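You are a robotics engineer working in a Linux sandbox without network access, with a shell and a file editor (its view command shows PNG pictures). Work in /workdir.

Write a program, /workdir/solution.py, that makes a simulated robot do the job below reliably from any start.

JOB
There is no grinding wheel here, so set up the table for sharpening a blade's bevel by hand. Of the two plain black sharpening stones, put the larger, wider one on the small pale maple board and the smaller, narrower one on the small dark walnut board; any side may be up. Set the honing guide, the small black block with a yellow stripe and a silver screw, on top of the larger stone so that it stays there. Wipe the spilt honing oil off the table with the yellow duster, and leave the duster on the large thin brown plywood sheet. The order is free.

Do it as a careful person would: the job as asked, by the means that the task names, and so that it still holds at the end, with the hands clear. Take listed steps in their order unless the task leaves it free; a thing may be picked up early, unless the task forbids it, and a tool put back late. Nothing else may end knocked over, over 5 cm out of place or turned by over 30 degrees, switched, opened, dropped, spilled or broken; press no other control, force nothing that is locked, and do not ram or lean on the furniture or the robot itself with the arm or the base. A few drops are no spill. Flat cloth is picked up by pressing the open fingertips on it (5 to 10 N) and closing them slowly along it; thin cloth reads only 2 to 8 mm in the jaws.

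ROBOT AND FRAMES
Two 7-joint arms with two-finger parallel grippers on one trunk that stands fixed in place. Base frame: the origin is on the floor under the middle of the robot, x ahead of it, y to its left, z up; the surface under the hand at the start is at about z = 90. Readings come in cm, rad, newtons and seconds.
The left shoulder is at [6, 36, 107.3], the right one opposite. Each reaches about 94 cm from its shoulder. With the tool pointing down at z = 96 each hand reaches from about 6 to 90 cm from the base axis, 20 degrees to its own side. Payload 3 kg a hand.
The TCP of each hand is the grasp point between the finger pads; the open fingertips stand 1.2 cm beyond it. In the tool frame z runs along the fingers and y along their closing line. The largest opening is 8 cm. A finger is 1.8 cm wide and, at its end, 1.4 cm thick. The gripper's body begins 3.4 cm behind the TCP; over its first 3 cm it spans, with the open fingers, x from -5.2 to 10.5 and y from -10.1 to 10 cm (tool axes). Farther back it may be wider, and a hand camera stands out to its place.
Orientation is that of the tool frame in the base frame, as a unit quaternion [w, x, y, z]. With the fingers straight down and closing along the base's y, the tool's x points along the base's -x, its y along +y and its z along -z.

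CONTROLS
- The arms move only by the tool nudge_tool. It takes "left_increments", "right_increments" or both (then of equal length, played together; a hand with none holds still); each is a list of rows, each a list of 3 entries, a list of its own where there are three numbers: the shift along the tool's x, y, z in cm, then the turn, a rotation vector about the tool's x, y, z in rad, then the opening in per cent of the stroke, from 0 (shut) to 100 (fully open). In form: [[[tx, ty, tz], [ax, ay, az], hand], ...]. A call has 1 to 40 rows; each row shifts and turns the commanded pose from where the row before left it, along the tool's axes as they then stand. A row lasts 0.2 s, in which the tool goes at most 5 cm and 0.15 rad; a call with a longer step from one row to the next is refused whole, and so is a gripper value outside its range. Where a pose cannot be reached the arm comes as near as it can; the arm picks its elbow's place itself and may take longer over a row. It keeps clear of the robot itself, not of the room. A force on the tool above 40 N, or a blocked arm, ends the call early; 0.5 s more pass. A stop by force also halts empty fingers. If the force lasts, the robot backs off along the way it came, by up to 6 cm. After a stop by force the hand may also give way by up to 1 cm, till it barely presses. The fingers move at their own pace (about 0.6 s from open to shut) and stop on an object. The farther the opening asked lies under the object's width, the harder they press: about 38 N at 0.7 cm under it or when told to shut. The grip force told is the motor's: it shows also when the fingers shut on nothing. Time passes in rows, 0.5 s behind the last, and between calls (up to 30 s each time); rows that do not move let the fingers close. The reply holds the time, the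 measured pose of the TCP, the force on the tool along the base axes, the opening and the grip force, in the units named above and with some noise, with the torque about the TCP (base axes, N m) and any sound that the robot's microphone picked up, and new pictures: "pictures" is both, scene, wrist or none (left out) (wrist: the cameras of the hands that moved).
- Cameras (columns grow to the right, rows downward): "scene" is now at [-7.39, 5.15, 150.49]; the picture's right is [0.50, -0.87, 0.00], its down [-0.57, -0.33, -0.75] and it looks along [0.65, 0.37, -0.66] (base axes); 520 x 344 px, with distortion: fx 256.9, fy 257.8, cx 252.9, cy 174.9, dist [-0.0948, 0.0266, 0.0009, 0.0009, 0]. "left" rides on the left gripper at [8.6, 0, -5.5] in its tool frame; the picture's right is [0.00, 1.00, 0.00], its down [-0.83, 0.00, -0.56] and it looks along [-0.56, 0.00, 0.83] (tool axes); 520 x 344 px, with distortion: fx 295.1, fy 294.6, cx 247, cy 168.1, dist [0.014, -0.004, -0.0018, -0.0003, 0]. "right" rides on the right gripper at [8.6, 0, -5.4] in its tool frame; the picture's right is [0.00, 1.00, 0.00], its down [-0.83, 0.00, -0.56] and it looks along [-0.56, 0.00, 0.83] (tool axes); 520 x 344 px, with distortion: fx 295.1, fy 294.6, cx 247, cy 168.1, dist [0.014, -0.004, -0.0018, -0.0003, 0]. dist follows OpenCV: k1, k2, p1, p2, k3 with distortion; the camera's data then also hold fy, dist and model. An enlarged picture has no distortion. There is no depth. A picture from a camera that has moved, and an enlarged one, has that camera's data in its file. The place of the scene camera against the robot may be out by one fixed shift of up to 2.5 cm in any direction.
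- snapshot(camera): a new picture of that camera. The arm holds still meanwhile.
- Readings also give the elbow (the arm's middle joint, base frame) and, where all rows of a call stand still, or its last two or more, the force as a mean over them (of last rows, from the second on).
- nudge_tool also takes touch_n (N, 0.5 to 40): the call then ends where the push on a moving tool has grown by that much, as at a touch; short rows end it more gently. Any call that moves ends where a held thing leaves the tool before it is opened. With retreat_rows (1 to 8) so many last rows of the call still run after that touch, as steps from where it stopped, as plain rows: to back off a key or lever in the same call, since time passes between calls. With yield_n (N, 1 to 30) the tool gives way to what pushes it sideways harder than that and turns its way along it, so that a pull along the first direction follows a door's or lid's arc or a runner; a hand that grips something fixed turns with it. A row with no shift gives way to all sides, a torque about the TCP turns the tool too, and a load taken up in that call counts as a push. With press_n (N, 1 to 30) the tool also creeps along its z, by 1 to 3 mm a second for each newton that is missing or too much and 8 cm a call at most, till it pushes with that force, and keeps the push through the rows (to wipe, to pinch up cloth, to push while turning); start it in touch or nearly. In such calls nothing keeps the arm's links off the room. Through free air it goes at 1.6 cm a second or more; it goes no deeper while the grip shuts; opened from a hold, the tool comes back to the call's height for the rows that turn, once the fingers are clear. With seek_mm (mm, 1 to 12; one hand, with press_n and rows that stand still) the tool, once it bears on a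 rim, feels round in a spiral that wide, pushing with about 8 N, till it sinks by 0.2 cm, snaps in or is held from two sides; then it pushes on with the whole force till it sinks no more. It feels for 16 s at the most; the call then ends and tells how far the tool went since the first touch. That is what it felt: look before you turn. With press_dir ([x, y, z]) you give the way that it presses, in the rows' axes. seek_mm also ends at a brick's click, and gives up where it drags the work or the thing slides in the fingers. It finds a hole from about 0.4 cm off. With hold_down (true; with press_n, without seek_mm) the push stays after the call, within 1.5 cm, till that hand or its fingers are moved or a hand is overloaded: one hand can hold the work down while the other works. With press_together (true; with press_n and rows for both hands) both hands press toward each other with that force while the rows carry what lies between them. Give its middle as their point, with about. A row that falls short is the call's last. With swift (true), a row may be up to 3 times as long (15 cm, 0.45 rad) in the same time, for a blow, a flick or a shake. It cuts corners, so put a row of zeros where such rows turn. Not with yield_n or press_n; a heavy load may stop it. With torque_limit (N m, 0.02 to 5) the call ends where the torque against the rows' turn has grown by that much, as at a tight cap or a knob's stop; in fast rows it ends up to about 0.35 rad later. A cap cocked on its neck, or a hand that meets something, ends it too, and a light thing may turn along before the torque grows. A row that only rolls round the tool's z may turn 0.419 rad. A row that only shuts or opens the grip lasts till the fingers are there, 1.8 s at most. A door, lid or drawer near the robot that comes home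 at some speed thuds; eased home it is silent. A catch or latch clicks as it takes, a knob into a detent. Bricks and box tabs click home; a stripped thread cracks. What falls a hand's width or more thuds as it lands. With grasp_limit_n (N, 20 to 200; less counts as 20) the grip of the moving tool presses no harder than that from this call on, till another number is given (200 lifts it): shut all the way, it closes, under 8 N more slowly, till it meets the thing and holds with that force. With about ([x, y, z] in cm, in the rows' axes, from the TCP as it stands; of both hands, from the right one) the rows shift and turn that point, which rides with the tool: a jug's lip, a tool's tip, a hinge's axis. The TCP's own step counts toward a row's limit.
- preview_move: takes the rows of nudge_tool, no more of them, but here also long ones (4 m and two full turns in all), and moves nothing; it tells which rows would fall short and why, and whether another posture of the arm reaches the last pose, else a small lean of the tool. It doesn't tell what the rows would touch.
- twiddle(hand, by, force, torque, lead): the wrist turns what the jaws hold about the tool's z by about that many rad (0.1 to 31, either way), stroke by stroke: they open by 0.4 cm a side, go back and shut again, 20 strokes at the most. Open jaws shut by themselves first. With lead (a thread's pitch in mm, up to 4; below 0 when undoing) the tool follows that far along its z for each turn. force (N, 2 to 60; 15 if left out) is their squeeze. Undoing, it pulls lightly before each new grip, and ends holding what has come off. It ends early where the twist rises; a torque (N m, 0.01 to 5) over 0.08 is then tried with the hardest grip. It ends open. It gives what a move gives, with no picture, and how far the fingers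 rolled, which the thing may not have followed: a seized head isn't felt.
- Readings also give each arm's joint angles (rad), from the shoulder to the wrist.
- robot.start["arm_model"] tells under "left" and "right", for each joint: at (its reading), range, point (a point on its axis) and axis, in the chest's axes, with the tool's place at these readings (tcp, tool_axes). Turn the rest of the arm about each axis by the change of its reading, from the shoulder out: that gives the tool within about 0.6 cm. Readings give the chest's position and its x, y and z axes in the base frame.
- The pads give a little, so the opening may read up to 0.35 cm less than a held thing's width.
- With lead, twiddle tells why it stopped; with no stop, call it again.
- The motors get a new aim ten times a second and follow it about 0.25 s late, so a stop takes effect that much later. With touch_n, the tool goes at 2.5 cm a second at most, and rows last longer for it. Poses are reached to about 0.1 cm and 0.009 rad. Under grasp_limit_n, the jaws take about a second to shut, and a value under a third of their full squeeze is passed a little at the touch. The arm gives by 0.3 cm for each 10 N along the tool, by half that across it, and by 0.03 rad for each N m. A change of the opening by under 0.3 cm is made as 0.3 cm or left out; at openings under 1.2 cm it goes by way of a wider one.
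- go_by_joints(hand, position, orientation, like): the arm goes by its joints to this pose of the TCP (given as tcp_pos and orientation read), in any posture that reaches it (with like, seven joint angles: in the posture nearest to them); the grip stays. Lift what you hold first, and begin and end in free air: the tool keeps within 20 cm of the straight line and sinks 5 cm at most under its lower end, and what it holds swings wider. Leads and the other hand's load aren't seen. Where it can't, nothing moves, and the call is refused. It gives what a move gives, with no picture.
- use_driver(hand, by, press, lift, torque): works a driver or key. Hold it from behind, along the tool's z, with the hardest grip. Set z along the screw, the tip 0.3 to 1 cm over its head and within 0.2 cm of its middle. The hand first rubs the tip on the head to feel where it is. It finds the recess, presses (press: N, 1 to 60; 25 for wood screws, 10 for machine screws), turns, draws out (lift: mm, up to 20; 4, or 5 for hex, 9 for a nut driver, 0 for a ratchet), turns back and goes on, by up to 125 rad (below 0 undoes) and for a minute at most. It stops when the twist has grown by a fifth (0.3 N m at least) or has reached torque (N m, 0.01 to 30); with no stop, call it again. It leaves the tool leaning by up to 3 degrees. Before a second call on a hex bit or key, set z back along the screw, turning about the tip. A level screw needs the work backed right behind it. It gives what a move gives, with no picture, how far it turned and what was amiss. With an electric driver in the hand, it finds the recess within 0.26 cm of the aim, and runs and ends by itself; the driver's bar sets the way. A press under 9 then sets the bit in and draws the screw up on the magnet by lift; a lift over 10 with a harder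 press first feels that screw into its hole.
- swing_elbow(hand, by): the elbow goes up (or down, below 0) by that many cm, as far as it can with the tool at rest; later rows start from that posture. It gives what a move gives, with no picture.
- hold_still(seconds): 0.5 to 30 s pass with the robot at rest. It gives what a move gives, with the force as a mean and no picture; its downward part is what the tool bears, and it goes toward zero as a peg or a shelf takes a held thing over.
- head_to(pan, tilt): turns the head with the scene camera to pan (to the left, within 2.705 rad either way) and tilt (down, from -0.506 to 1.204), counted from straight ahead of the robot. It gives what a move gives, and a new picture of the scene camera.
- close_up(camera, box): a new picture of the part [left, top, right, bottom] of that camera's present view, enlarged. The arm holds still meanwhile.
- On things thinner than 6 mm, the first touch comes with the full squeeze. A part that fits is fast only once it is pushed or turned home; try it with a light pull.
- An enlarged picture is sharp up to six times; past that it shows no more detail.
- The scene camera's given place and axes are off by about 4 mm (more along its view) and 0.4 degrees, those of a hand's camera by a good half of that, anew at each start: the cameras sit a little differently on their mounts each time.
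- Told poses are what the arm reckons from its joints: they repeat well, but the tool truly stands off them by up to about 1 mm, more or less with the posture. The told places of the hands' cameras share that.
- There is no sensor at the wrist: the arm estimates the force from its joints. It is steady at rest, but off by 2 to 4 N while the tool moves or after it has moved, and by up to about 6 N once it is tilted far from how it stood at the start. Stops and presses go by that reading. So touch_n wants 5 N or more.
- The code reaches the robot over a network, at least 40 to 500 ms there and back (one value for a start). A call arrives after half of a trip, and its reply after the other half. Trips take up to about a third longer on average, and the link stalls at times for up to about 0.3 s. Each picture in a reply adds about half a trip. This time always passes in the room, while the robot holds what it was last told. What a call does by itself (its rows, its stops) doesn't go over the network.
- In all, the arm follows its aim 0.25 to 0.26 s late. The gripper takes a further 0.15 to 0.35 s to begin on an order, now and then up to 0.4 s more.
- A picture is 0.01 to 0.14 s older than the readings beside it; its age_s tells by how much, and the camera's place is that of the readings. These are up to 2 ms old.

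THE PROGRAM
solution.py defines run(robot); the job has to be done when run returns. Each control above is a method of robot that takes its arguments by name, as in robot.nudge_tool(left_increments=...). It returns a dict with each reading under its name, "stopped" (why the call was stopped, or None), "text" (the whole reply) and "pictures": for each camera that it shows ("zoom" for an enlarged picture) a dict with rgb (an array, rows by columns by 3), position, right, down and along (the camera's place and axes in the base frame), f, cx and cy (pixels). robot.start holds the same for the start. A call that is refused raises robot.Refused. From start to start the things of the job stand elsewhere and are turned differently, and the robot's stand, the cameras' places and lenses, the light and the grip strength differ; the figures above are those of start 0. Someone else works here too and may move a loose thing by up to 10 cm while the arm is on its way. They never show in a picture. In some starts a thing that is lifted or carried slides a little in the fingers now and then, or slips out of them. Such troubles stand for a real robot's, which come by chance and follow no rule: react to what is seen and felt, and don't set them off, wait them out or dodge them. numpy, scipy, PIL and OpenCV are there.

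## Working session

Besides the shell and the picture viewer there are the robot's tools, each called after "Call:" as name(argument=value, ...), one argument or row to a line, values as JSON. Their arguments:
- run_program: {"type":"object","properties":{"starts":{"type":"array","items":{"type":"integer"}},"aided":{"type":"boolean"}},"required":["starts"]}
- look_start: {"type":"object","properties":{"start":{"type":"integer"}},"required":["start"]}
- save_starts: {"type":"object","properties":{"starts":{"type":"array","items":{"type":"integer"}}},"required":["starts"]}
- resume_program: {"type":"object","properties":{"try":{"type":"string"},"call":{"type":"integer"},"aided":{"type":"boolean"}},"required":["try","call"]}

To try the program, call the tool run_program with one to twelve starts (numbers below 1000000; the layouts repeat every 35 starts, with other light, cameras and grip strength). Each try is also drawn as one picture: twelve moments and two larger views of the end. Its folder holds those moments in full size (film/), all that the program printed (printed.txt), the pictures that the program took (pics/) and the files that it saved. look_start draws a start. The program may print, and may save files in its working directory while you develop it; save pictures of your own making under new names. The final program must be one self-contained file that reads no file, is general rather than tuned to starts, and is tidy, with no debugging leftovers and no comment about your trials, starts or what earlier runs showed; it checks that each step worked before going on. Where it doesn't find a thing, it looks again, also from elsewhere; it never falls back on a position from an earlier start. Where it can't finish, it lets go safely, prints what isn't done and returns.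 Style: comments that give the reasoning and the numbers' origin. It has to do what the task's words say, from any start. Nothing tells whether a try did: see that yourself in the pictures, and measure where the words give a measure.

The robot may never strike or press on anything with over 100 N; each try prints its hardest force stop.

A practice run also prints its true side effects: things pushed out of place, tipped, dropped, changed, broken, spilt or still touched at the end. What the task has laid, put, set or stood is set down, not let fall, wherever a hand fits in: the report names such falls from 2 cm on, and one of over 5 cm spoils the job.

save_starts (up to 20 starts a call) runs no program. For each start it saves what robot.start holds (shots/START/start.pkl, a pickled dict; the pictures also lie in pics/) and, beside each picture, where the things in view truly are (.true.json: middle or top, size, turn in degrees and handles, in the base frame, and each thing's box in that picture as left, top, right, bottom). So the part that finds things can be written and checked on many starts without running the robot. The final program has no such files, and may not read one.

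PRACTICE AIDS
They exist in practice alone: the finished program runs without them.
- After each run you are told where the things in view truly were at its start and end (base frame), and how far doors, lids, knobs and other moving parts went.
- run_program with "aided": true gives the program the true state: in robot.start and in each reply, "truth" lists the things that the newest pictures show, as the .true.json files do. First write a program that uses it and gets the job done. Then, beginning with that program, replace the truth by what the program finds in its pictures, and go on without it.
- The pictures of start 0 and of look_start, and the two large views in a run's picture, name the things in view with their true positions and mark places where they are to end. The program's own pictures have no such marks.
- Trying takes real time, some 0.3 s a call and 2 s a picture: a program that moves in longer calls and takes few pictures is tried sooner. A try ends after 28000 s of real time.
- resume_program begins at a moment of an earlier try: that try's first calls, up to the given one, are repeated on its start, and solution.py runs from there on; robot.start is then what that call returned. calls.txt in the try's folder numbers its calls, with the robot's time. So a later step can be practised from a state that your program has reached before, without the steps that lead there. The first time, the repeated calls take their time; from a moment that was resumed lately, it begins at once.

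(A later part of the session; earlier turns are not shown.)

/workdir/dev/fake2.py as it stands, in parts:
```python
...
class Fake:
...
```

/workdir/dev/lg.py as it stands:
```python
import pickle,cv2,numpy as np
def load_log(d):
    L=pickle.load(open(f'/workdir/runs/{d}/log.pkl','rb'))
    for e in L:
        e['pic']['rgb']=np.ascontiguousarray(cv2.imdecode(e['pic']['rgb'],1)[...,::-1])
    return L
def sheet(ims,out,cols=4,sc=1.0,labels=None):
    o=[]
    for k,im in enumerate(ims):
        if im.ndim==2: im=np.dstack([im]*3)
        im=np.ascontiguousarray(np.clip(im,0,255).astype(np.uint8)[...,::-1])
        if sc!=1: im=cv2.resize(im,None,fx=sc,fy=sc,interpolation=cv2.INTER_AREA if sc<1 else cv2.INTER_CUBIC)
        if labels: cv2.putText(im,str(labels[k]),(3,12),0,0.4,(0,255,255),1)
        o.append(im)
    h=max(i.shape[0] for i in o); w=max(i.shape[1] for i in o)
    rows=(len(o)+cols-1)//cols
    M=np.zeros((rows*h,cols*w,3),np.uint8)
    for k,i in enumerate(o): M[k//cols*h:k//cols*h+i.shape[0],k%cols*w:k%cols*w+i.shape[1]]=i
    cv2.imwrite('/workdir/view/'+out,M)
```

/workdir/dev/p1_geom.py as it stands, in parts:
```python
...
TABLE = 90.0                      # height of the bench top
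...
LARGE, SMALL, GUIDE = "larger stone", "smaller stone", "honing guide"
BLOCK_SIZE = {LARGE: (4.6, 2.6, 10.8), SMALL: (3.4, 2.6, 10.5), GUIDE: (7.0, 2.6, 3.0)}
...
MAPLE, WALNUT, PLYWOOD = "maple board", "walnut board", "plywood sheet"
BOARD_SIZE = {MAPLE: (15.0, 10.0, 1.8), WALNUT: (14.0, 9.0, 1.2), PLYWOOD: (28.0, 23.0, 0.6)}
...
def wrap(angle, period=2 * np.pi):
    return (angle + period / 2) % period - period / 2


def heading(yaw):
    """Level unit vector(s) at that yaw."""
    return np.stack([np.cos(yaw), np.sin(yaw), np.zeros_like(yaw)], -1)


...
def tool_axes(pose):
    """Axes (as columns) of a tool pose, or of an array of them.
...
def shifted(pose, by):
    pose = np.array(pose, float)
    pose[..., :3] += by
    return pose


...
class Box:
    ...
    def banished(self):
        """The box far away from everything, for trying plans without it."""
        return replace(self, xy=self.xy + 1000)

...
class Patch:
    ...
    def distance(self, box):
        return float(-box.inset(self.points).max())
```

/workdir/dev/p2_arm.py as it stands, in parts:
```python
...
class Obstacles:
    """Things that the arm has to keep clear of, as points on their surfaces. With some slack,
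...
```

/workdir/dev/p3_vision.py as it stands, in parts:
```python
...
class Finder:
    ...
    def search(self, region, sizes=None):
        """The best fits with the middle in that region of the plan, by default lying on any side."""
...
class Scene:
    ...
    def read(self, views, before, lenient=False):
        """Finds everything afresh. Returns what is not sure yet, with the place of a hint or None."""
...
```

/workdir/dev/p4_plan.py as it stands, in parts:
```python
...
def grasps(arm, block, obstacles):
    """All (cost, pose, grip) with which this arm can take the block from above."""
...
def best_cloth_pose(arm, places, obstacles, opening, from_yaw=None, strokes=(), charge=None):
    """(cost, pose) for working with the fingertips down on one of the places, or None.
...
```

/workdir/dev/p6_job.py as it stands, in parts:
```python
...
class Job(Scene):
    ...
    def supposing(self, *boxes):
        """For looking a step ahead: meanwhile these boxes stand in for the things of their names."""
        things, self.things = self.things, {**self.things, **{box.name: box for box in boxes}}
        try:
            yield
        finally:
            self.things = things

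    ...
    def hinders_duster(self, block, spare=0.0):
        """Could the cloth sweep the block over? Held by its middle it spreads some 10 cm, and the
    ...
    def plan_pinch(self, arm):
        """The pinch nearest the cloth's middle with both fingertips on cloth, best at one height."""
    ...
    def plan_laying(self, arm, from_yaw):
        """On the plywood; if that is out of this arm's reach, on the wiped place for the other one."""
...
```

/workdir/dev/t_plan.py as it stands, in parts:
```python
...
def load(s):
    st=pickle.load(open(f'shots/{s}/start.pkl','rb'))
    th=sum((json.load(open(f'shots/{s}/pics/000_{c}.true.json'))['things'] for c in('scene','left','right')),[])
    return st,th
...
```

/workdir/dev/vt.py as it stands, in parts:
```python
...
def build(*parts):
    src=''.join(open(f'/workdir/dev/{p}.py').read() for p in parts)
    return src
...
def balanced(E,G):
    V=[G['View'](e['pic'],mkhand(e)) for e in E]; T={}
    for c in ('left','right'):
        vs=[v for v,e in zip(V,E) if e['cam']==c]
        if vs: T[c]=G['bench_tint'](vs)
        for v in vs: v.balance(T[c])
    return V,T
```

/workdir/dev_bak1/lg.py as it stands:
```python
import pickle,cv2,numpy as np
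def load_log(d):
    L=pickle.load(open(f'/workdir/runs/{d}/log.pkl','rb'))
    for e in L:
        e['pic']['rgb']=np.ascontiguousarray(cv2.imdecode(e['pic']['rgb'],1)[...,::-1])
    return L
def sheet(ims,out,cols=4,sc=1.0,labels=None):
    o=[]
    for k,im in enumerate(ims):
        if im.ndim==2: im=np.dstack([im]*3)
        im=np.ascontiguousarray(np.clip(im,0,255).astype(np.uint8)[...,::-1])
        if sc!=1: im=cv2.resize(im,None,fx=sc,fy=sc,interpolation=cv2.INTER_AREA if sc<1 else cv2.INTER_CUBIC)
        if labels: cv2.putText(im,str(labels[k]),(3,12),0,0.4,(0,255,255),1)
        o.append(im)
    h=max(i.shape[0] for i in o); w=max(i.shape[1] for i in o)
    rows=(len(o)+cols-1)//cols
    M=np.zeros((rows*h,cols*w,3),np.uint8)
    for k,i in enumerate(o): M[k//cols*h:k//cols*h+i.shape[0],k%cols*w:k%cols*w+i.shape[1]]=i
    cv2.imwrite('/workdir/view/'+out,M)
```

View /workdir/view/f.png

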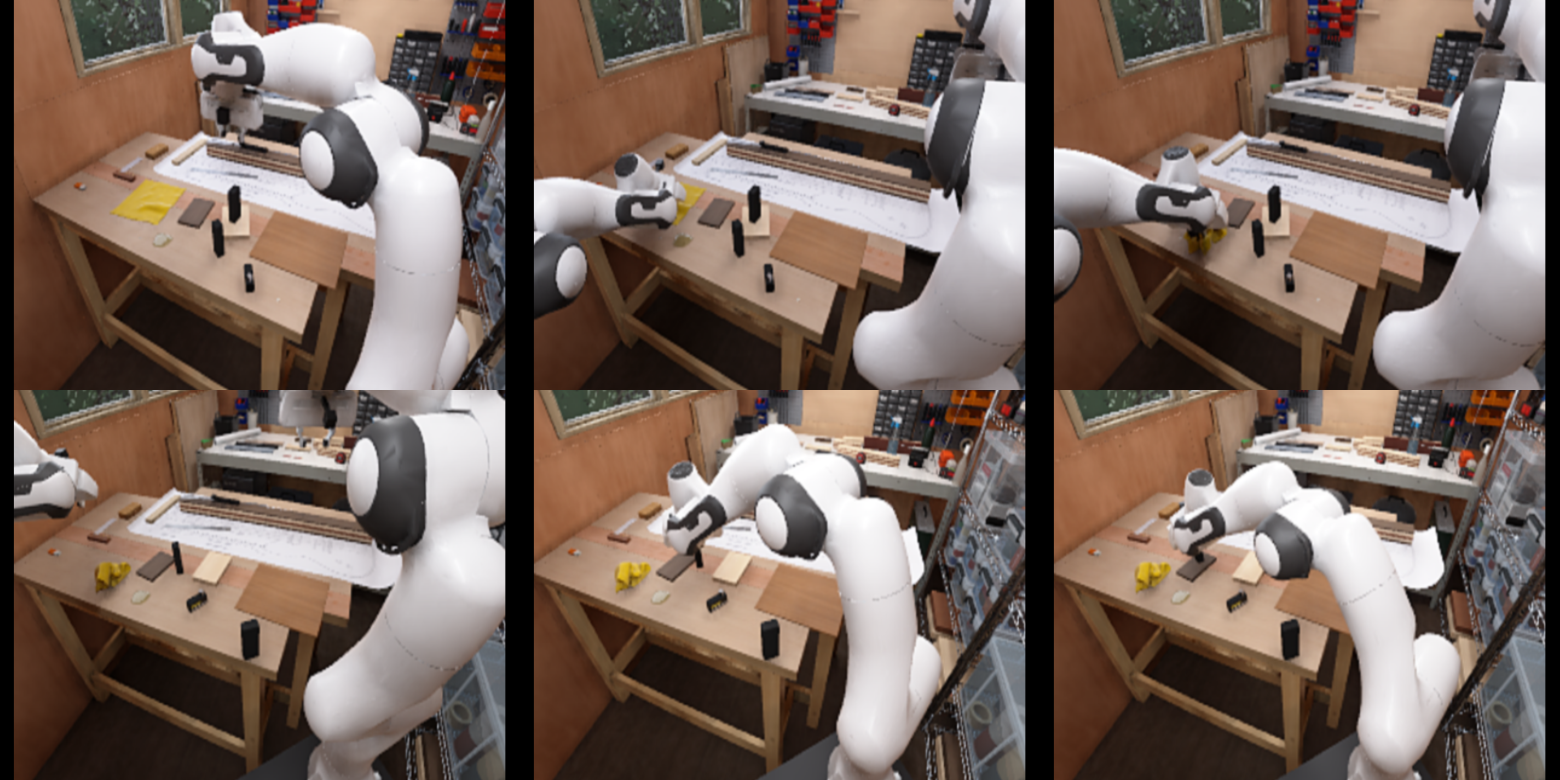

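```bash
cd /workdir; for s in 4 11 1 13; do echo "== $s"; grep -n -B3 "held thing left the tool; the commanded pose is now the measured one" runs/010_start$s/trace.txt | grep -v "!!" | grep "nudge\|## look" | sed 's/ el\[[^]]*\] q4 [0-9.]*//; s/stopped in row/STOP/' | cut -c1-135; done | head -50; cd dev; cat > t_d4.py <<'E'
from vt import *
exec(build('p1_geom','p2_arm','p3_vision','p4_plan','p5_motion','p6_job'))
import types
def job_at(d,k):
    L=load_log(d); V,T=balanced(L[1:9],globals())
    R=types.SimpleNamespace(start=pickle.load(open(f'/workdir/shots/{k}/start.pkl','rb')))
    j=Job(R); print(j.read(V,{}))
    j.bench=cv2.convexHull(np.array([t.xy for t in(*j.things.values(),j.cloth,j.oil)],np.float32)); return j
if __name__=='__main__':
    j=job_at('010_start16',16); pickle.dump((j.things,j.cloth.points,j.oil.points),open('/tmp/j16.pkl','wb'))
    print([n for n in BLOCK_SIZE if j.hinders_duster(j.things[n])], j.oil.xy, j.cloth.xy)
    with j.supposing(*(j.things[n].banished() for n in BLOCK_SIZE)):
        for a in j.arms:
            p=j.plan_pinch(a); print(a.hand,'pinch',p)
            print(' wipe',best_cloth_pose(a,[(*j.oil.xy,TABLE+.8,0)],Obstacles(j.things.values()),1.,0,5.5*heading(np.arange(8)*np.pi/4)))
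            print(' lay',j.plan_laying(a,0))
    print({n:round(j.oil.distance(j.things[n]),1) for n in j.things},round(j.cloth.distance(j.things[WALNUT]),1))
E
python3 t_d4.py
```

```text
== 4
59-## look sm(42.6 34.6 90.0 y-13 h10.5)[e0.0 -0.1 z0.0 a-22 t0]  
60-76 t176 w532 l nudge jaws<pick_up<move_block p[42.94, 34.02, 98.14] F[-2.3, -1.2, -1.0] w3.39 
61-77 t178 w534 l nudge play<pick_up<move_block p[42.99, 34.13, 100.67] F[-0.7, -0.9, -4.8] w3.39 
62:78 t179 w537 l nudge play<carry<set_down p[42.63, 37.09, 105.05] F[-1.4, -1.8, -1.2] w0.32 STOP 4 (left hand): the held thing left t
103-124 t278 w683 r nudge play<pick_up<move_block p[22.0, 16.12, 92.22] F[-0.9, -1.1, 0.0] w6.79 
104-## look ho(22.3 16.7 90.0 y69 h3.0)[e-0.2 -0.4 z0.0 a2 t0]  
105-126 t281 w685 r nudge jaws<pick_up<move_block p[22.04, 16.11, 92.2] F[-1.1, -1.4, 0.0] w2.59 
106:127 t282 w687 r nudge play<pick_up<move_block p[22.06, 16.18, 94.79] F[-0.9, -0.2, -0.9] w1.05 STOP 4 (right hand): the held thing 
124-## look ho(22.4 16.6 90.0 y69 h3.0)[e0.2 0.1 z0.0 a-0 t0]  
125-151 t329 w735 r nudge jaws<pick_up<move_block p[22.42, 16.7, 91.86] F[1.2, -1.0, 0.1] w2.59 
126-152 t330 w736 r nudge play<pick_up<move_block p[22.42, 16.55, 94.35] F[0.6, -1.4, -1.9] w2.59 
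127:153 t333 w742 r nudge play<carry<set_down p[22.39, 16.52, 101.35] F[0.1, -1.0, -1.7] w0.03 STOP 4 (right hand): the held thing left
== 11
60-## look la(39.1 -3.3 90.0 y-31 h10.8)[e-0.2 0.4 z0.0 a3 t0]  
61-77 t216 w625 r nudge jaws<pick_up<move_block p[39.26, -3.37, 98.47] F[-1.3, 0.9, 1.7] w2.59 
62-78 t217 w627 r nudge play<pick_up<move_block p[39.19, -3.36, 100.86] F[-0.7, -0.2, -4.5] w2.59 
63:79 t219 w629 r nudge play<carry<set_down p[44.93, -2.93, 102.76] F[-2.3, -0.1, -0.4] w0.0 STOP 4 (right hand): the held thing left t
== 1
15-## look la(62.0 18.8 90.0 y-67 h10.8)[e-0.1 0.1 z0.0 a-3 t0]  
16-23 t62 w238 r nudge jaws<pick_up<move_block p[61.91, 18.66, 98.48] F[-1.2, 0.5, 2.6] w4.6 
17-24 t64 w240 r nudge play<pick_up<move_block p[61.92, 18.66, 100.87] F[-0.6, 1.0, -2.4] w4.6 
18:25 t65 w242 r nudge play<carry<set_down p[64.15, 13.3, 102.73] F[-1.2, 0.3, -1.3] w0.0 STOP 4 (right hand): the held thing left the 
36-## look la(62.0 18.7 90.0 y-53 h10.8)[e-0.1 0.0 z0.0 a11 t0]  
37-49 t135 w398 l nudge jaws<pick_up<move_block p[61.85, 18.64, 98.47] F[-0.4, -2.1, 0.7] w4.6 
38-50 t137 w400 l nudge play<pick_up<move_block p[61.9, 18.68, 100.92] F[-0.3, -0.4, -2.0] w4.6 
39:51 t139 w402 l nudge play<carry<set_down p[67.19, 6.52, 102.65] F[-2.0, -0.3, 0.1] w0.0 STOP 7 (left hand): the held thing left the 
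== 13
75-91 t241 w614 r nudge play<pick_up<move_block p[46.13, -20.98, 91.86] F[0.8, 0.5, 4.1] w6.8 
76-## look ho(46.2 -21.1 90.0 y-11 h3.0)[e0.1 -0.2 z0.0 a2 t0]  
77-93 t243 w617 r nudge jaws<pick_up<move_block p[46.13, -20.98, 91.89] F[0.4, 0.4, 4.0] w2.6 
78:94 t245 w619 r nudge play<pick_up<move_block p[46.2, -21.12, 94.45] F[0.2, 0.0, -0.8] w1.69 STOP 4 (right hand): the held thing left
{}
['larger stone'] [70.83128492  2.24804469] [92.78910615  5.4777933 ]
left pinch (np.float64(5.968873616540856), array([88.05923852, 11.92979703, 91.79213503, -3.4906585 , -0.54105207]))
 wipe None
 lay (np.float64(4.348113921040243), array([ 49.72264714, -39.26290345,  93.59896351,  -4.1887902 ,
        -0.68067841]))
right pinch None
 wipe None
 lay (np.float64(8.484715376515152e-06), array([ 5.04760000e+01, -4.05600000e+01,  9.33000000e+01, -1.11022302e-16,
        0.00000000e+00]))
{'maple board': 15.9, 'walnut board': 4.0, 'plywood sheet': 27.2, 'larger stone': 6.8, 'smaller stone': 13.0, 'honing guide': 22.6} -0.2
```

```bash
cd /workdir
cd dev; cat > t_d5.py <<'E'
import sys; A=sys.argv[1:]; sys.argv=['x']
from fake2 import *
for n in map(int,A):
    f=Fake(n); print(n,'c',f.c,{k[:2]:(b.xy.round().astype(int).tolist(),int(np.degrees(wrap(b.yaw,np.pi)))) for k,b in f.B.items()})
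    boxes=[b for b in f.B.values() if b.name in BOARD_SIZE]
    for a in f.arms.values():
        print('  ',a.hand,'d%.0f'%a.distance(f.B[GUIDE].xy),[(round(c,1),int(np.degrees(p[3])),int(np.degrees(p[4]))) for c,p,g in grasps(a,f.B[GUIDE],Obstacles(boxes))])
E
python3 t_d5.py 21 1011 1013 1023 1000 1038; grep "^1000\|^1038" /tmp/fk1.txt | cut -c1-900
```

```text
21 c [42.2 80. ] {'pl': ([46, 14], -85), 'ma': ([54, 43], -66), 'wa': ([54, 61], 20), 'la': ([43, 53], 37), 'sm': ([31, 51], 61), 'ho': ([21, 21], 79)}
   left d22 []
   right d59 []
1011 c [42.2 80. ] {'pl': ([43, 14], 1), 'ma': ([43, 43], 18), 'wa': ([54, 59], -3), 'la': ([30, 41], 5), 'sm': ([21, 55], -71), 'ho': ([22, 28], -63)}
   left d18 []
   right d66 []
1013 c [47.2 75.2] {'pl': ([51, 12], 87), 'ma': ([45, 40], -51), 'wa': ([56, 55], -77), 'la': ([28, 66], 89), 'sm': ([45, 57], -45), 'ho': ([30, 35], -70)}
   left d24 []
   right d74 []
1023 c [42.2 80. ] {'pl': ([48, 19], -88), 'ma': ([49, 48], 48), 'wa': ([51, 64], 8), 'la': ([22, 36], -81), 'sm': ([43, 36], -5), 'ho': ([25, 22], 59)}
   left d24 []
   right d61 []
1000 c [42.2 80. ] {'pl': ([44, 15], 88), 'ma': ([39, 41], -84), 'wa': ([49, 64], -44), 'la': ([27, 23], -35), 'sm': ([30, 31], 52), 'ho': ([21, 22], -79)}
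   left d21 []
   right d60 [(2.4, 100, 12), (2.4, 100, 22)]
1038 c [93.5 26.7] {'pl': ([50, -20], -49), 'ma': ([74, 0], 55), 'wa': ([88, 8], -40), 'la': ([63, 9], -79), 'sm': ([59, 22], -22), 'ho': ([45, 3], -72)}
   left d51 [(0.0, -72, 0), (0.9, -72, -12), (1.2, -72, 12), (1.7, -72, -22), (2.3, -72, -31), (2.3, -72, 22)]
   right d56 [(0.0, 107, 0), (1.0, 107, -12), (1.3, 107, 12), (1.7, 107, -22), (2.3, 107, -31), (2.5, -72, -31), (2.5, -72, -22), (2.6, -72, -12), (3.5, 107, 22)]
1000 ok t=501 cpu=97 du l off 0.0 wipe lay0 t0 | l sm home t-31 [50. 65.] | l la home t-39 [40. 41.] | slip la | Trouble: the left hand the held thing left the tool. | r ho home t22 [36. 35.] | Trouble: there is no way to carry the honing guide. | r ho home t12 [37. 36.] | r ho park t12 [24. 22.] | Trouble: there is no way to carry the honing guide. | r ho home t12 [36. 35.] | Trouble: there is no way to carry the honing guide. | r ho home t12 [36. 35.] | l ho park t-22 [34. 57.] | r la home t22 [39. 40.] | l ho home t-31 [39. 42.]
1038 ok t=281 cpu=49 l sm home t-39 [87.  8.] | Trouble: there is no way to carry the smaller stone. | du l off 2.0 wipe lay0 t0 | l sm home t-31 [87.  8.] | r la home t-12 [74.  1.] | slip la | Trouble: the right hand the held thing left the tool. | l la home t-12 [73.  1.] | l ho home t-0 [73.  1.]
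```

```bash
cd /workdir/dev; cat > t_d3.py <<'E'
import sys; sys.argv=['x']
from fake2 import *
import re
out,rd=pickle.load(open('/workdir/runs/009_start4/probe.pkl','rb'))
f=Fake(4); R=f.arms['right']; L=f.arms['left']
def gap(P,rb,rc,b1):
    A=tool_axes(P); z=A[...,2]
    ends=P[:,None,:3]-b1*z[:,None]+np.array([[-7,0],[7,0],[0,6]])[:,:1]*A[:,None,:,1]+np.array([0,0,6])[:,None]*A[:,None,:,0]
    g1=np.linalg.norm(ends-L.shoulder,axis=-1).min(1)-rb
    g2=np.min([L.distance(P[:,:3]-b*z) for b in(10,20)],0)-rc
    return np.minimum(g1,g2)
def gap0(P,rb,rc,b1):
    z=tool_axes(P)[...,2]
    return np.minimum(np.linalg.norm(P[:,:3]-b1*z-L.shoulder,axis=-1)-rb,np.min([L.distance(P[:,:3]-b*z) for b in(10,20)],0)-rc)
for fn,par in ((gap0,(24.7,21,4.5)),(gap0,(25,21,4.5)),(gap,(18,21,4.5)),(gap,(18.5,20.5,4.5)),(gap,(18,20.5,3.5))):
    E=[]
    for tag,ang,z,tilt,yaw,a,t in out:
        m=re.search(r'row 2: ([^;]*); short by ([\d.]+)',t)
        if not m: continue
        d=np.arange(40,11,-.25); P=np.array([shifted(a,(x-40)*heading(ang)) for x in d]); g=fn(P,*par)
        E.append((z,(d[np.argmax(g<0)] if (g<0).any() else 12)-12-float(m.group(2))))
    E=np.array(E); print(fn.__name__,par,[(z,np.percentile(E[E[:,0]==z,1],[0,10,50,90]).round(1).tolist()) for z in(92,105,119)])
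E
python3 t_d3.py
```

```text
gap0 (24.7, 21, 4.5) [(92, [-1.2, 0.7, 3.0, 6.2]), (105, [-0.6, 0.3, 4.4, 6.4]), (119, [-0.3, 0.8, 3.4, 10.8])]
gap0 (25, 21, 4.5) [(92, [-1.2, 1.1, 3.5, 6.5]), (105, [-0.3, 0.5, 4.6, 6.4]), (119, [-0.3, 0.8, 3.4, 10.8])]
gap (18, 21, 4.5) [(92, [-1.9, -0.5, 2.2, 4.4]), (105, [-1.4, -0.3, 1.7, 5.9]), (119, [-0.3, 0.8, 3.4, 10.8])]
gap (18.5, 20.5, 4.5) [(92, [-1.7, 0.2, 1.9, 4.6]), (105, [-0.9, -0.0, 2.2, 5.7]), (119, [-0.8, 0.3, 2.8, 10.3])]
gap (18, 20.5, 3.5) [(92, [-2.2, -1.1, 1.8, 4.2]), (105, [-1.2, -0.4, 2.0, 5.4]), (119, [-0.8, 0.3, 2.8, 10.3])]
```

```bash
cd /workdir && wc -l dev/p*.py && cat dev/b_dev.sh dev/b_final.sh
```

```text
  168 dev/p1_geom.py
  158 dev/p2_arm.py
    2 dev/p3_stub.py
  395 dev/p3_vision.py
  261 dev/p4_plan.py
  147 dev/p5_motion.py
  543 dev/p6_job.py
 1674 total
cd /workdir; cat dev/p1_geom.py dev/p2_arm.py dev/p3_vision.py dev/p4_plan.py dev/p5_motion.py dev/p6_job.py dev/hook_log.py > solution.py
cd /workdir; cat dev/p1_geom.py dev/p2_arm.py dev/p3_vision.py dev/p4_plan.py dev/p5_motion.py dev/p6_job.py > solution.py
```

```bash
cd /workdir && cat dev/p1_geom.py dev/p2_arm.py
```

```text
"""Set the bench up for honing: stones onto their boards, the guide onto the larger
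stone, the oil wiped up and the duster left on the plywood.

The program works in a loop: see how things stand, do the next thing that is not yet
done, and look at the result. Whatever slips, falls or is moved by someone else thus
simply becomes the next thing to do. Lengths are in cm, angles in rad, forces in N.
"""
from collections import Counter
from contextlib import contextmanager, suppress
from dataclasses import dataclass, replace
from functools import cache
from itertools import combinations, product

import cv2
import numpy as np
from scipy import ndimage
from scipy.spatial import KDTree
from scipy.spatial.transform import Rotation

TABLE = 90.0                      # height of the bench top
UP = np.array([0.0, 0.0, 1.0])
HANDS = ("left", "right")

# Measures of the things. The guide's is its black body; the screw stands out of that.
LARGE, SMALL, GUIDE = "larger stone", "smaller stone", "honing guide"
BLOCK_SIZE = {LARGE: (4.6, 2.6, 10.8), SMALL: (3.4, 2.6, 10.5), GUIDE: (7.0, 2.6, 3.0)}
SCREW = 1.5
MAPLE, WALNUT, PLYWOOD = "maple board", "walnut board", "plywood sheet"
BOARD_SIZE = {MAPLE: (15.0, 10.0, 1.8), WALNUT: (14.0, 9.0, 1.2), PLYWOOD: (28.0, 23.0, 0.6)}
BELONGS_ON = {LARGE: MAPLE, SMALL: WALNUT, GUIDE: LARGE}
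DUSTER = "duster"
CLOTH_RADIUS = 15.5               # middle to corner of the 22 cm square duster


class Trouble(Exception):
    """A step did not go as planned; the scene has to be looked at afresh."""


# ------------------------------------------------------------------ geometry

def wrap(angle, period=2 * np.pi):
    return (angle + period / 2) % period - period / 2


def heading(yaw):
    """Level unit vector(s) at that yaw."""
    return np.stack([np.cos(yaw), np.sin(yaw), np.zeros_like(yaw)], -1)


def turned(angle, axis=UP):
    """Rotation matrices for an angle, or an array of angles, about one axis."""
    angle = np.asarray(angle, float)[..., None, None]
    cross = np.cross(np.eye(3), axis)
    return np.eye(3) + np.sin(angle) * cross + (1 - np.cos(angle)) * (cross @ cross)


def tool_axes(pose):
    """Axes (as columns) of a tool pose, or of an array of them.

    A pose is [x, y, z, yaw, tilt]. The closing line always stays level. At tilt 0 the
    fingers point down and the camera looks toward `yaw`; a positive tilt swings the
    fingers toward `yaw`, a negative one away, which brings the camera to the upper side.
    """
    pose = np.asarray(pose, float)
    return turned(pose[..., 3]) @ turned(-pose[..., 4], [0, 1, 0]) @ np.diag([-1.0, 1.0, -1.0])


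def shifted(pose, by):
    pose = np.array(pose, float)
    pose[..., :3] += by
    return pose


def backed_off(pose, distance):
    """The pose drawn back along the fingers."""
    return shifted(pose, -distance * tool_axes(pose)[..., 2])


def between(poses, step, turn):
    """The way through the poses, less the first, cut into steps of at most these sizes."""
    way = []
    for a, b in zip(poses, poses[1:]):
        parts = max(np.linalg.norm(b[:3] - a[:3]) / step, np.linalg.norm(b[3:] - a[3:]) / turn)
        way += list(np.linspace(a, b, max(1, int(np.ceil(parts))) + 1)[1:])
    return np.array(way)


CORNERS = np.array(list(product((-0.5, 0.5), repeat=3)))


@dataclass(frozen=True, eq=False)
class Box:
    """A block or board at rest: size is (along yaw, across, up), foot its underside's height."""
    name: str
    size: tuple
    xy: np.ndarray
    yaw: float
    foot: float

    @property
    def top(self):
        return self.foot + self.size[2]

    @property
    def centre(self):
        return np.append(self.xy, self.foot + self.size[2] / 2)

    @property
    def axes(self):
        return turned(self.yaw)

    @property
    def bulk(self):
        """The box with room for the guide's screw, on whichever side that may be."""
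        if self.name != GUIDE:
            return self
        size = np.array(self.size)
        axis = self.size.index(BLOCK_SIZE[GUIDE][2])
        size[axis] += SCREW if axis == 2 else 2 * SCREW
        return replace(self, size=tuple(size))

    def grown(self, margin):
        bulk = self.bulk
        return replace(bulk, name="", size=tuple(np.add(bulk.size, 2 * margin)), foot=bulk.foot - margin)

    def banished(self):
        """The box far away from everything, for trying plans without it."""
        return replace(self, xy=self.xy + 1000)

    def corners(self):
        return self.centre + (CORNERS * self.size) @ self.axes.T

    def inset(self, xy):
        """How far the points lie inside the outline, seen from above (negative: outside)."""
        local = (np.asarray(xy)[..., :2] - self.xy) @ self.axes[:2, :2]
        over = np.abs(local) - np.array(self.size[:2]) / 2
        return -(np.linalg.norm(np.maximum(over, 0), axis=-1) + np.minimum(over.max(-1), 0))

    def surface(self, pitch):
        """Points on the top and the sides."""
        ticks = [np.linspace(-0.5, 0.5, int(np.ceil(s / pitch)) + 1) for s in self.size]
        grid = np.array(list(product(*ticks)))
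        shell = grid[(np.abs(grid[:, :2]).max(1) == 0.5) | (grid[:, 2] == 0.5)]
        return self.centre + (shell * self.size) @ self.axes.T


def support_height(xy, boxes):
    """Height of whatever is uppermost at these places."""
    height = np.full(np.shape(xy)[:-1], TABLE)
    for box in boxes:
        height = np.where(box.inset(xy) > 0, np.maximum(height, box.top), height)
    return height


class Patch:
    """A flat thing of no fixed shape (cloth, oil), as the centres of the cells that it covers."""

    def __init__(self, points, cell):
        self.points, self.cell = np.reshape(points, (-1, 2)), cell
        self.area = len(self.points) * cell ** 2
        self.xy = self.points.mean(0) if self.area else None

    def covers(self, xy):
        return KDTree(self.points).query(np.asarray(xy)[..., :2])[0] < self.cell

    def distance(self, box):
        return float(-box.inset(self.points).max())


# ------------------------------------------------------------------ reach and clearance

class Arm:
    """The kinematics of one arm, for choosing postures before anything moves."""

    # The arm is at full stretch with joint 4 at 0.47; 0.85 leaves 1.3 cm of reach in hand.
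    STRAIGHTEST = 0.85
    # Shelving may stand close beside a shoulder, where the hand cameras never look, so an
    # elbow that is drawn back may swing out only about as far as the shoulder's housing.
    ELBOW_OUT = 8.0

    def __init__(self, start, hand):
        model = start["arm_model"][hand]
        chest, axes = np.array(start["chest position"]), np.array(start["chest axes"])
        self.hand, self.side = hand, 1 if hand == "left" else -1
        self.at, self.limits = np.array(model["at"]), np.array(model["range"])
        self.points = chest + np.array(model["point"]) @ axes
        self.axes = np.array(model["axis"]) @ axes
        self.axes /= np.linalg.norm(self.axes, axis=1, keepdims=True)
        self.tcp = chest + np.array(model["tcp"]) @ axes
        self.tool = (np.array(model["tool_axes"]) @ axes).T
        self.shoulder = self.points[0]
        # The robot will not bring a hand nearer to its other arm than a ball of 14 cm radius
        # round that shoulder and a column of 11.5 cm above it, as preview_move tells.
        levels = np.arange(-13.0, 36.0, 2.0)[:, None, None]
        radii = np.maximum(np.sqrt(np.maximum(0, 14.0 ** 2 - levels ** 2)), 11.5 * (levels > 0))
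        shell = levels * UP + radii * heading(np.linspace(-np.pi / 2, np.pi / 2, 13))
        self.other_arm = shell.reshape(-1, 3) + self.shoulder * (1, -1, 1)

    def bearing(self, place):
        offset = np.asarray(place)[..., :2] - self.shoulder[:2]
        return np.arctan2(offset[..., 1], offset[..., 0])

    def distance(self, place):
        return np.linalg.norm(np.asarray(place)[..., :2] - self.shoulder[:2], axis=-1)

    def wound(self, poses):
        """The poses with the yaw counted the way round that the last joint can turn."""
        poses = np.array(poses, float)
        middle = self.bearing(poses) + self.side * self.limits[6].mean()
        poses[..., 3] = middle + wrap(poses[..., 3] - middle)
        return poses

    def raised(self, pose, height):
        """The pose brought up to that height, and inward as far as it must come to stay in reach.

        The wrist sits 21.2 cm behind the TCP and 8.8 cm to the side, toward the shoulder. Up to
        68.5 cm from the shoulder it leaves the elbow comfortably bent.
        """
        lifted = shifted(pose, max(0.0, height - pose[2]) * UP)
        poses = np.array([pose] + [shifted(lifted, -inward * heading(self.bearing(pose))) for inward in range(30)])
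        fingers = tool_axes(pose)[:, 2]
        hub = poses[:, :3] - 21.2 * fingers - self.shoulder
        along = hub @ fingers
        stretch = np.hypot(along, np.sqrt((hub ** 2).sum(1) - along ** 2) - 8.8)
        return poses[1 + np.maximum(stretch[1:], max(68.5, stretch[0])).argmin()]

    def rising(self, pose, height):
        """The way from the pose up to that height, as nearly plumb as the reach allows."""
        levels = np.linspace(pose[2], max(height, pose[2]), int(abs(height - pose[2]) / 6) + 2)
        return [self.raised(pose, level) for level in levels]

    def forward(self, joints):
        """TCP, tool axes, and a point and the axis of each joint, for rows of joint angles."""
        turn = np.tile(np.eye(3), (len(joints), 1, 1))
        shift = np.zeros((len(joints), 3))
        points, axes = [], []
        for i, (point, axis) in enumerate(zip(self.points, self.axes)):
            points.append(turn @ point + shift)
            axes.append(turn @ axis)
            turn = turn @ turned(joints[:, i] - self.at[i], axis)
            shift = points[-1] - turn @ point
        return turn @ self.tcp + shift, turn @ self.tool, np.stack(points, 1), np.stack(axes, 1)

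    def solve(self, poses):
        """Elbow-up joint angles for the poses, and how strained each is (inf: out of reach)."""
        poses = np.atleast_2d(poses)
        want, bearing = tool_axes(poses), self.bearing(poses)
        joints = np.tile([0.0, 0.3, 0.0, 1.7, 0.0, 1.2, 0.0], (len(poses), 1))
        joints[:, 0], joints[:, 6] = -self.side * bearing, self.side * (poses[:, 3] - bearing)
        low, high = self.limits[:, 0] + 0.12, self.limits[:, 1] - 0.12
        low[3] = self.STRAIGHTEST
        free, lever = [0, 1, 3, 4, 5, 6], 30.0    # joint 3 stays 0; 30 cm weigh as much as 1 rad
        for _ in range(25):
            tcp, tool, points, axes = self.forward(joints)
            miss = np.hstack([(poses[:, :3] - tcp) / lever,
                              0.5 * np.cross(tool, want, axis=1).sum(2)])
            jacobian = np.concatenate([np.cross(axes, tcp[:, None] - points) / lever, axes], 2)[:, free]
            normal = jacobian @ jacobian.transpose(0, 2, 1) + 2e-3 * np.eye(6)
            step = np.linalg.solve(normal, jacobian @ miss[..., None])[..., 0]
            joints[:, free] += np.clip(step, -0.5, 0.5)
            joints = np.clip(joints, low, high)
        elbow = points[:, 3] - self.shoulder
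        out = np.where(elbow[:, 0] < 5, self.side * elbow[:, 1], 0)
        room = np.minimum(joints - self.limits[:, 0], self.limits[:, 1] - joints).min(1)
        strain = (4 * np.maximum(0, 1.2 - joints[:, 3]) + 6 * np.maximum(0, 0.45 - room)
                  + 0.2 * np.maximum(0, out - 3) + 0.3 * np.abs(joints[:, 4]))
        good = (np.linalg.norm(miss, axis=1) < 0.004) & (out < self.ELBOW_OUT)
        return joints, np.where(good, strain, np.inf)


def gripper_parts(opening):
    """The gripper as boxes in the tool frame (low and high corner), from its data sheet."""
    half = opening / 2
    parts = [((-5.2, -10.1, -14.0), (5.2, 10.1, -3.4)),      # body
             ((0.0, -4.0, -12.0), (11.0, 4.0, -3.4))]        # camera and its bracket
    for side in (-1, 1):
        tip, shank = sorted((side * half, side * (half + 1.5))), sorted((side * half, side * (half + 2.8)))
        parts += [((-0.9, tip[0], -1.0), (0.9, tip[1], 1.2)),
                  ((-1.1, shank[0], -3.4), (1.1, shank[1], -0.8))]
    return np.array(parts)


def box_gap(points, middle, size):
    """Distance of the points from an axis-parallel box (negative: inside)."""
    over = np.abs(points - middle) - np.asarray(size) / 2
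    return np.linalg.norm(np.maximum(over, 0), axis=-1) + np.minimum(over.max(-1), 0)


def rod_gap(points, a, b):
    """Distance of the points from each of the stretches a[i] to b[i]."""
    run, rel = (b - a)[:, None], points[None] - a[:, None]
    share = np.clip((rel * run).sum(-1) / (run * run).sum(-1), 0, 1)
    return np.linalg.norm(rel - share[..., None] * run, axis=-1)


class Obstacles:
    """Things that the arm has to keep clear of, as points on their surfaces. With some slack,
    a plan that was just good enough is not upset by a slightly different measurement."""

    def __init__(self, boxes, slack=0.0):
        self.slack = slack
        self.clouds = [box.bulk.surface(0.9 if box.name in BLOCK_SIZE else 1.8) for box in boxes]

    def clearance(self, arm, poses, opening, load=None):
        """The least gap of fingers, hand, wrist, forearm and a held block, for each pose."""
        poses = np.atleast_2d(poses)
        axes, points = tool_axes(poses), np.vstack([arm.other_arm, *self.clouds])
        local = (points[None] - poses[:, None, :3]) @ axes
        gaps = [box_gap(local, (low + high) / 2, high - low) for low, high in gripper_parts(opening)]
        if load is not None:
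            gaps.append(box_gap((local - load.centre) @ load.axes, 0, load.block.bulk.size))
        _, _, joint, axis = arm.forward(arm.solve(poses)[0])
        wrist, flange = joint[:, 5], poses[:, :3] - 14 * axes[..., 2]
        for a, b, radius in ((joint[:, 3], wrist, 7.0),
                             (wrist - 7 * axis[:, 5], wrist + 7 * axis[:, 5], 6.0),
                             (flange, flange - 10 * axes[..., 2], 5.5)):
            gaps.append(rod_gap(points, a, b) - radius)
        return np.min([gap.min(1) for gap in gaps], axis=0) + self.slack


@cache
def lowest_point(tilt):
    """How far the tilted gripper reaches below the TCP."""
    corners = np.vstack([(low + high) / 2 + CORNERS * (high - low) for low, high in gripper_parts(0.0)])
    return -(corners @ tool_axes([0, 0, 0, 0, tilt]).T)[:, 2].min()
```

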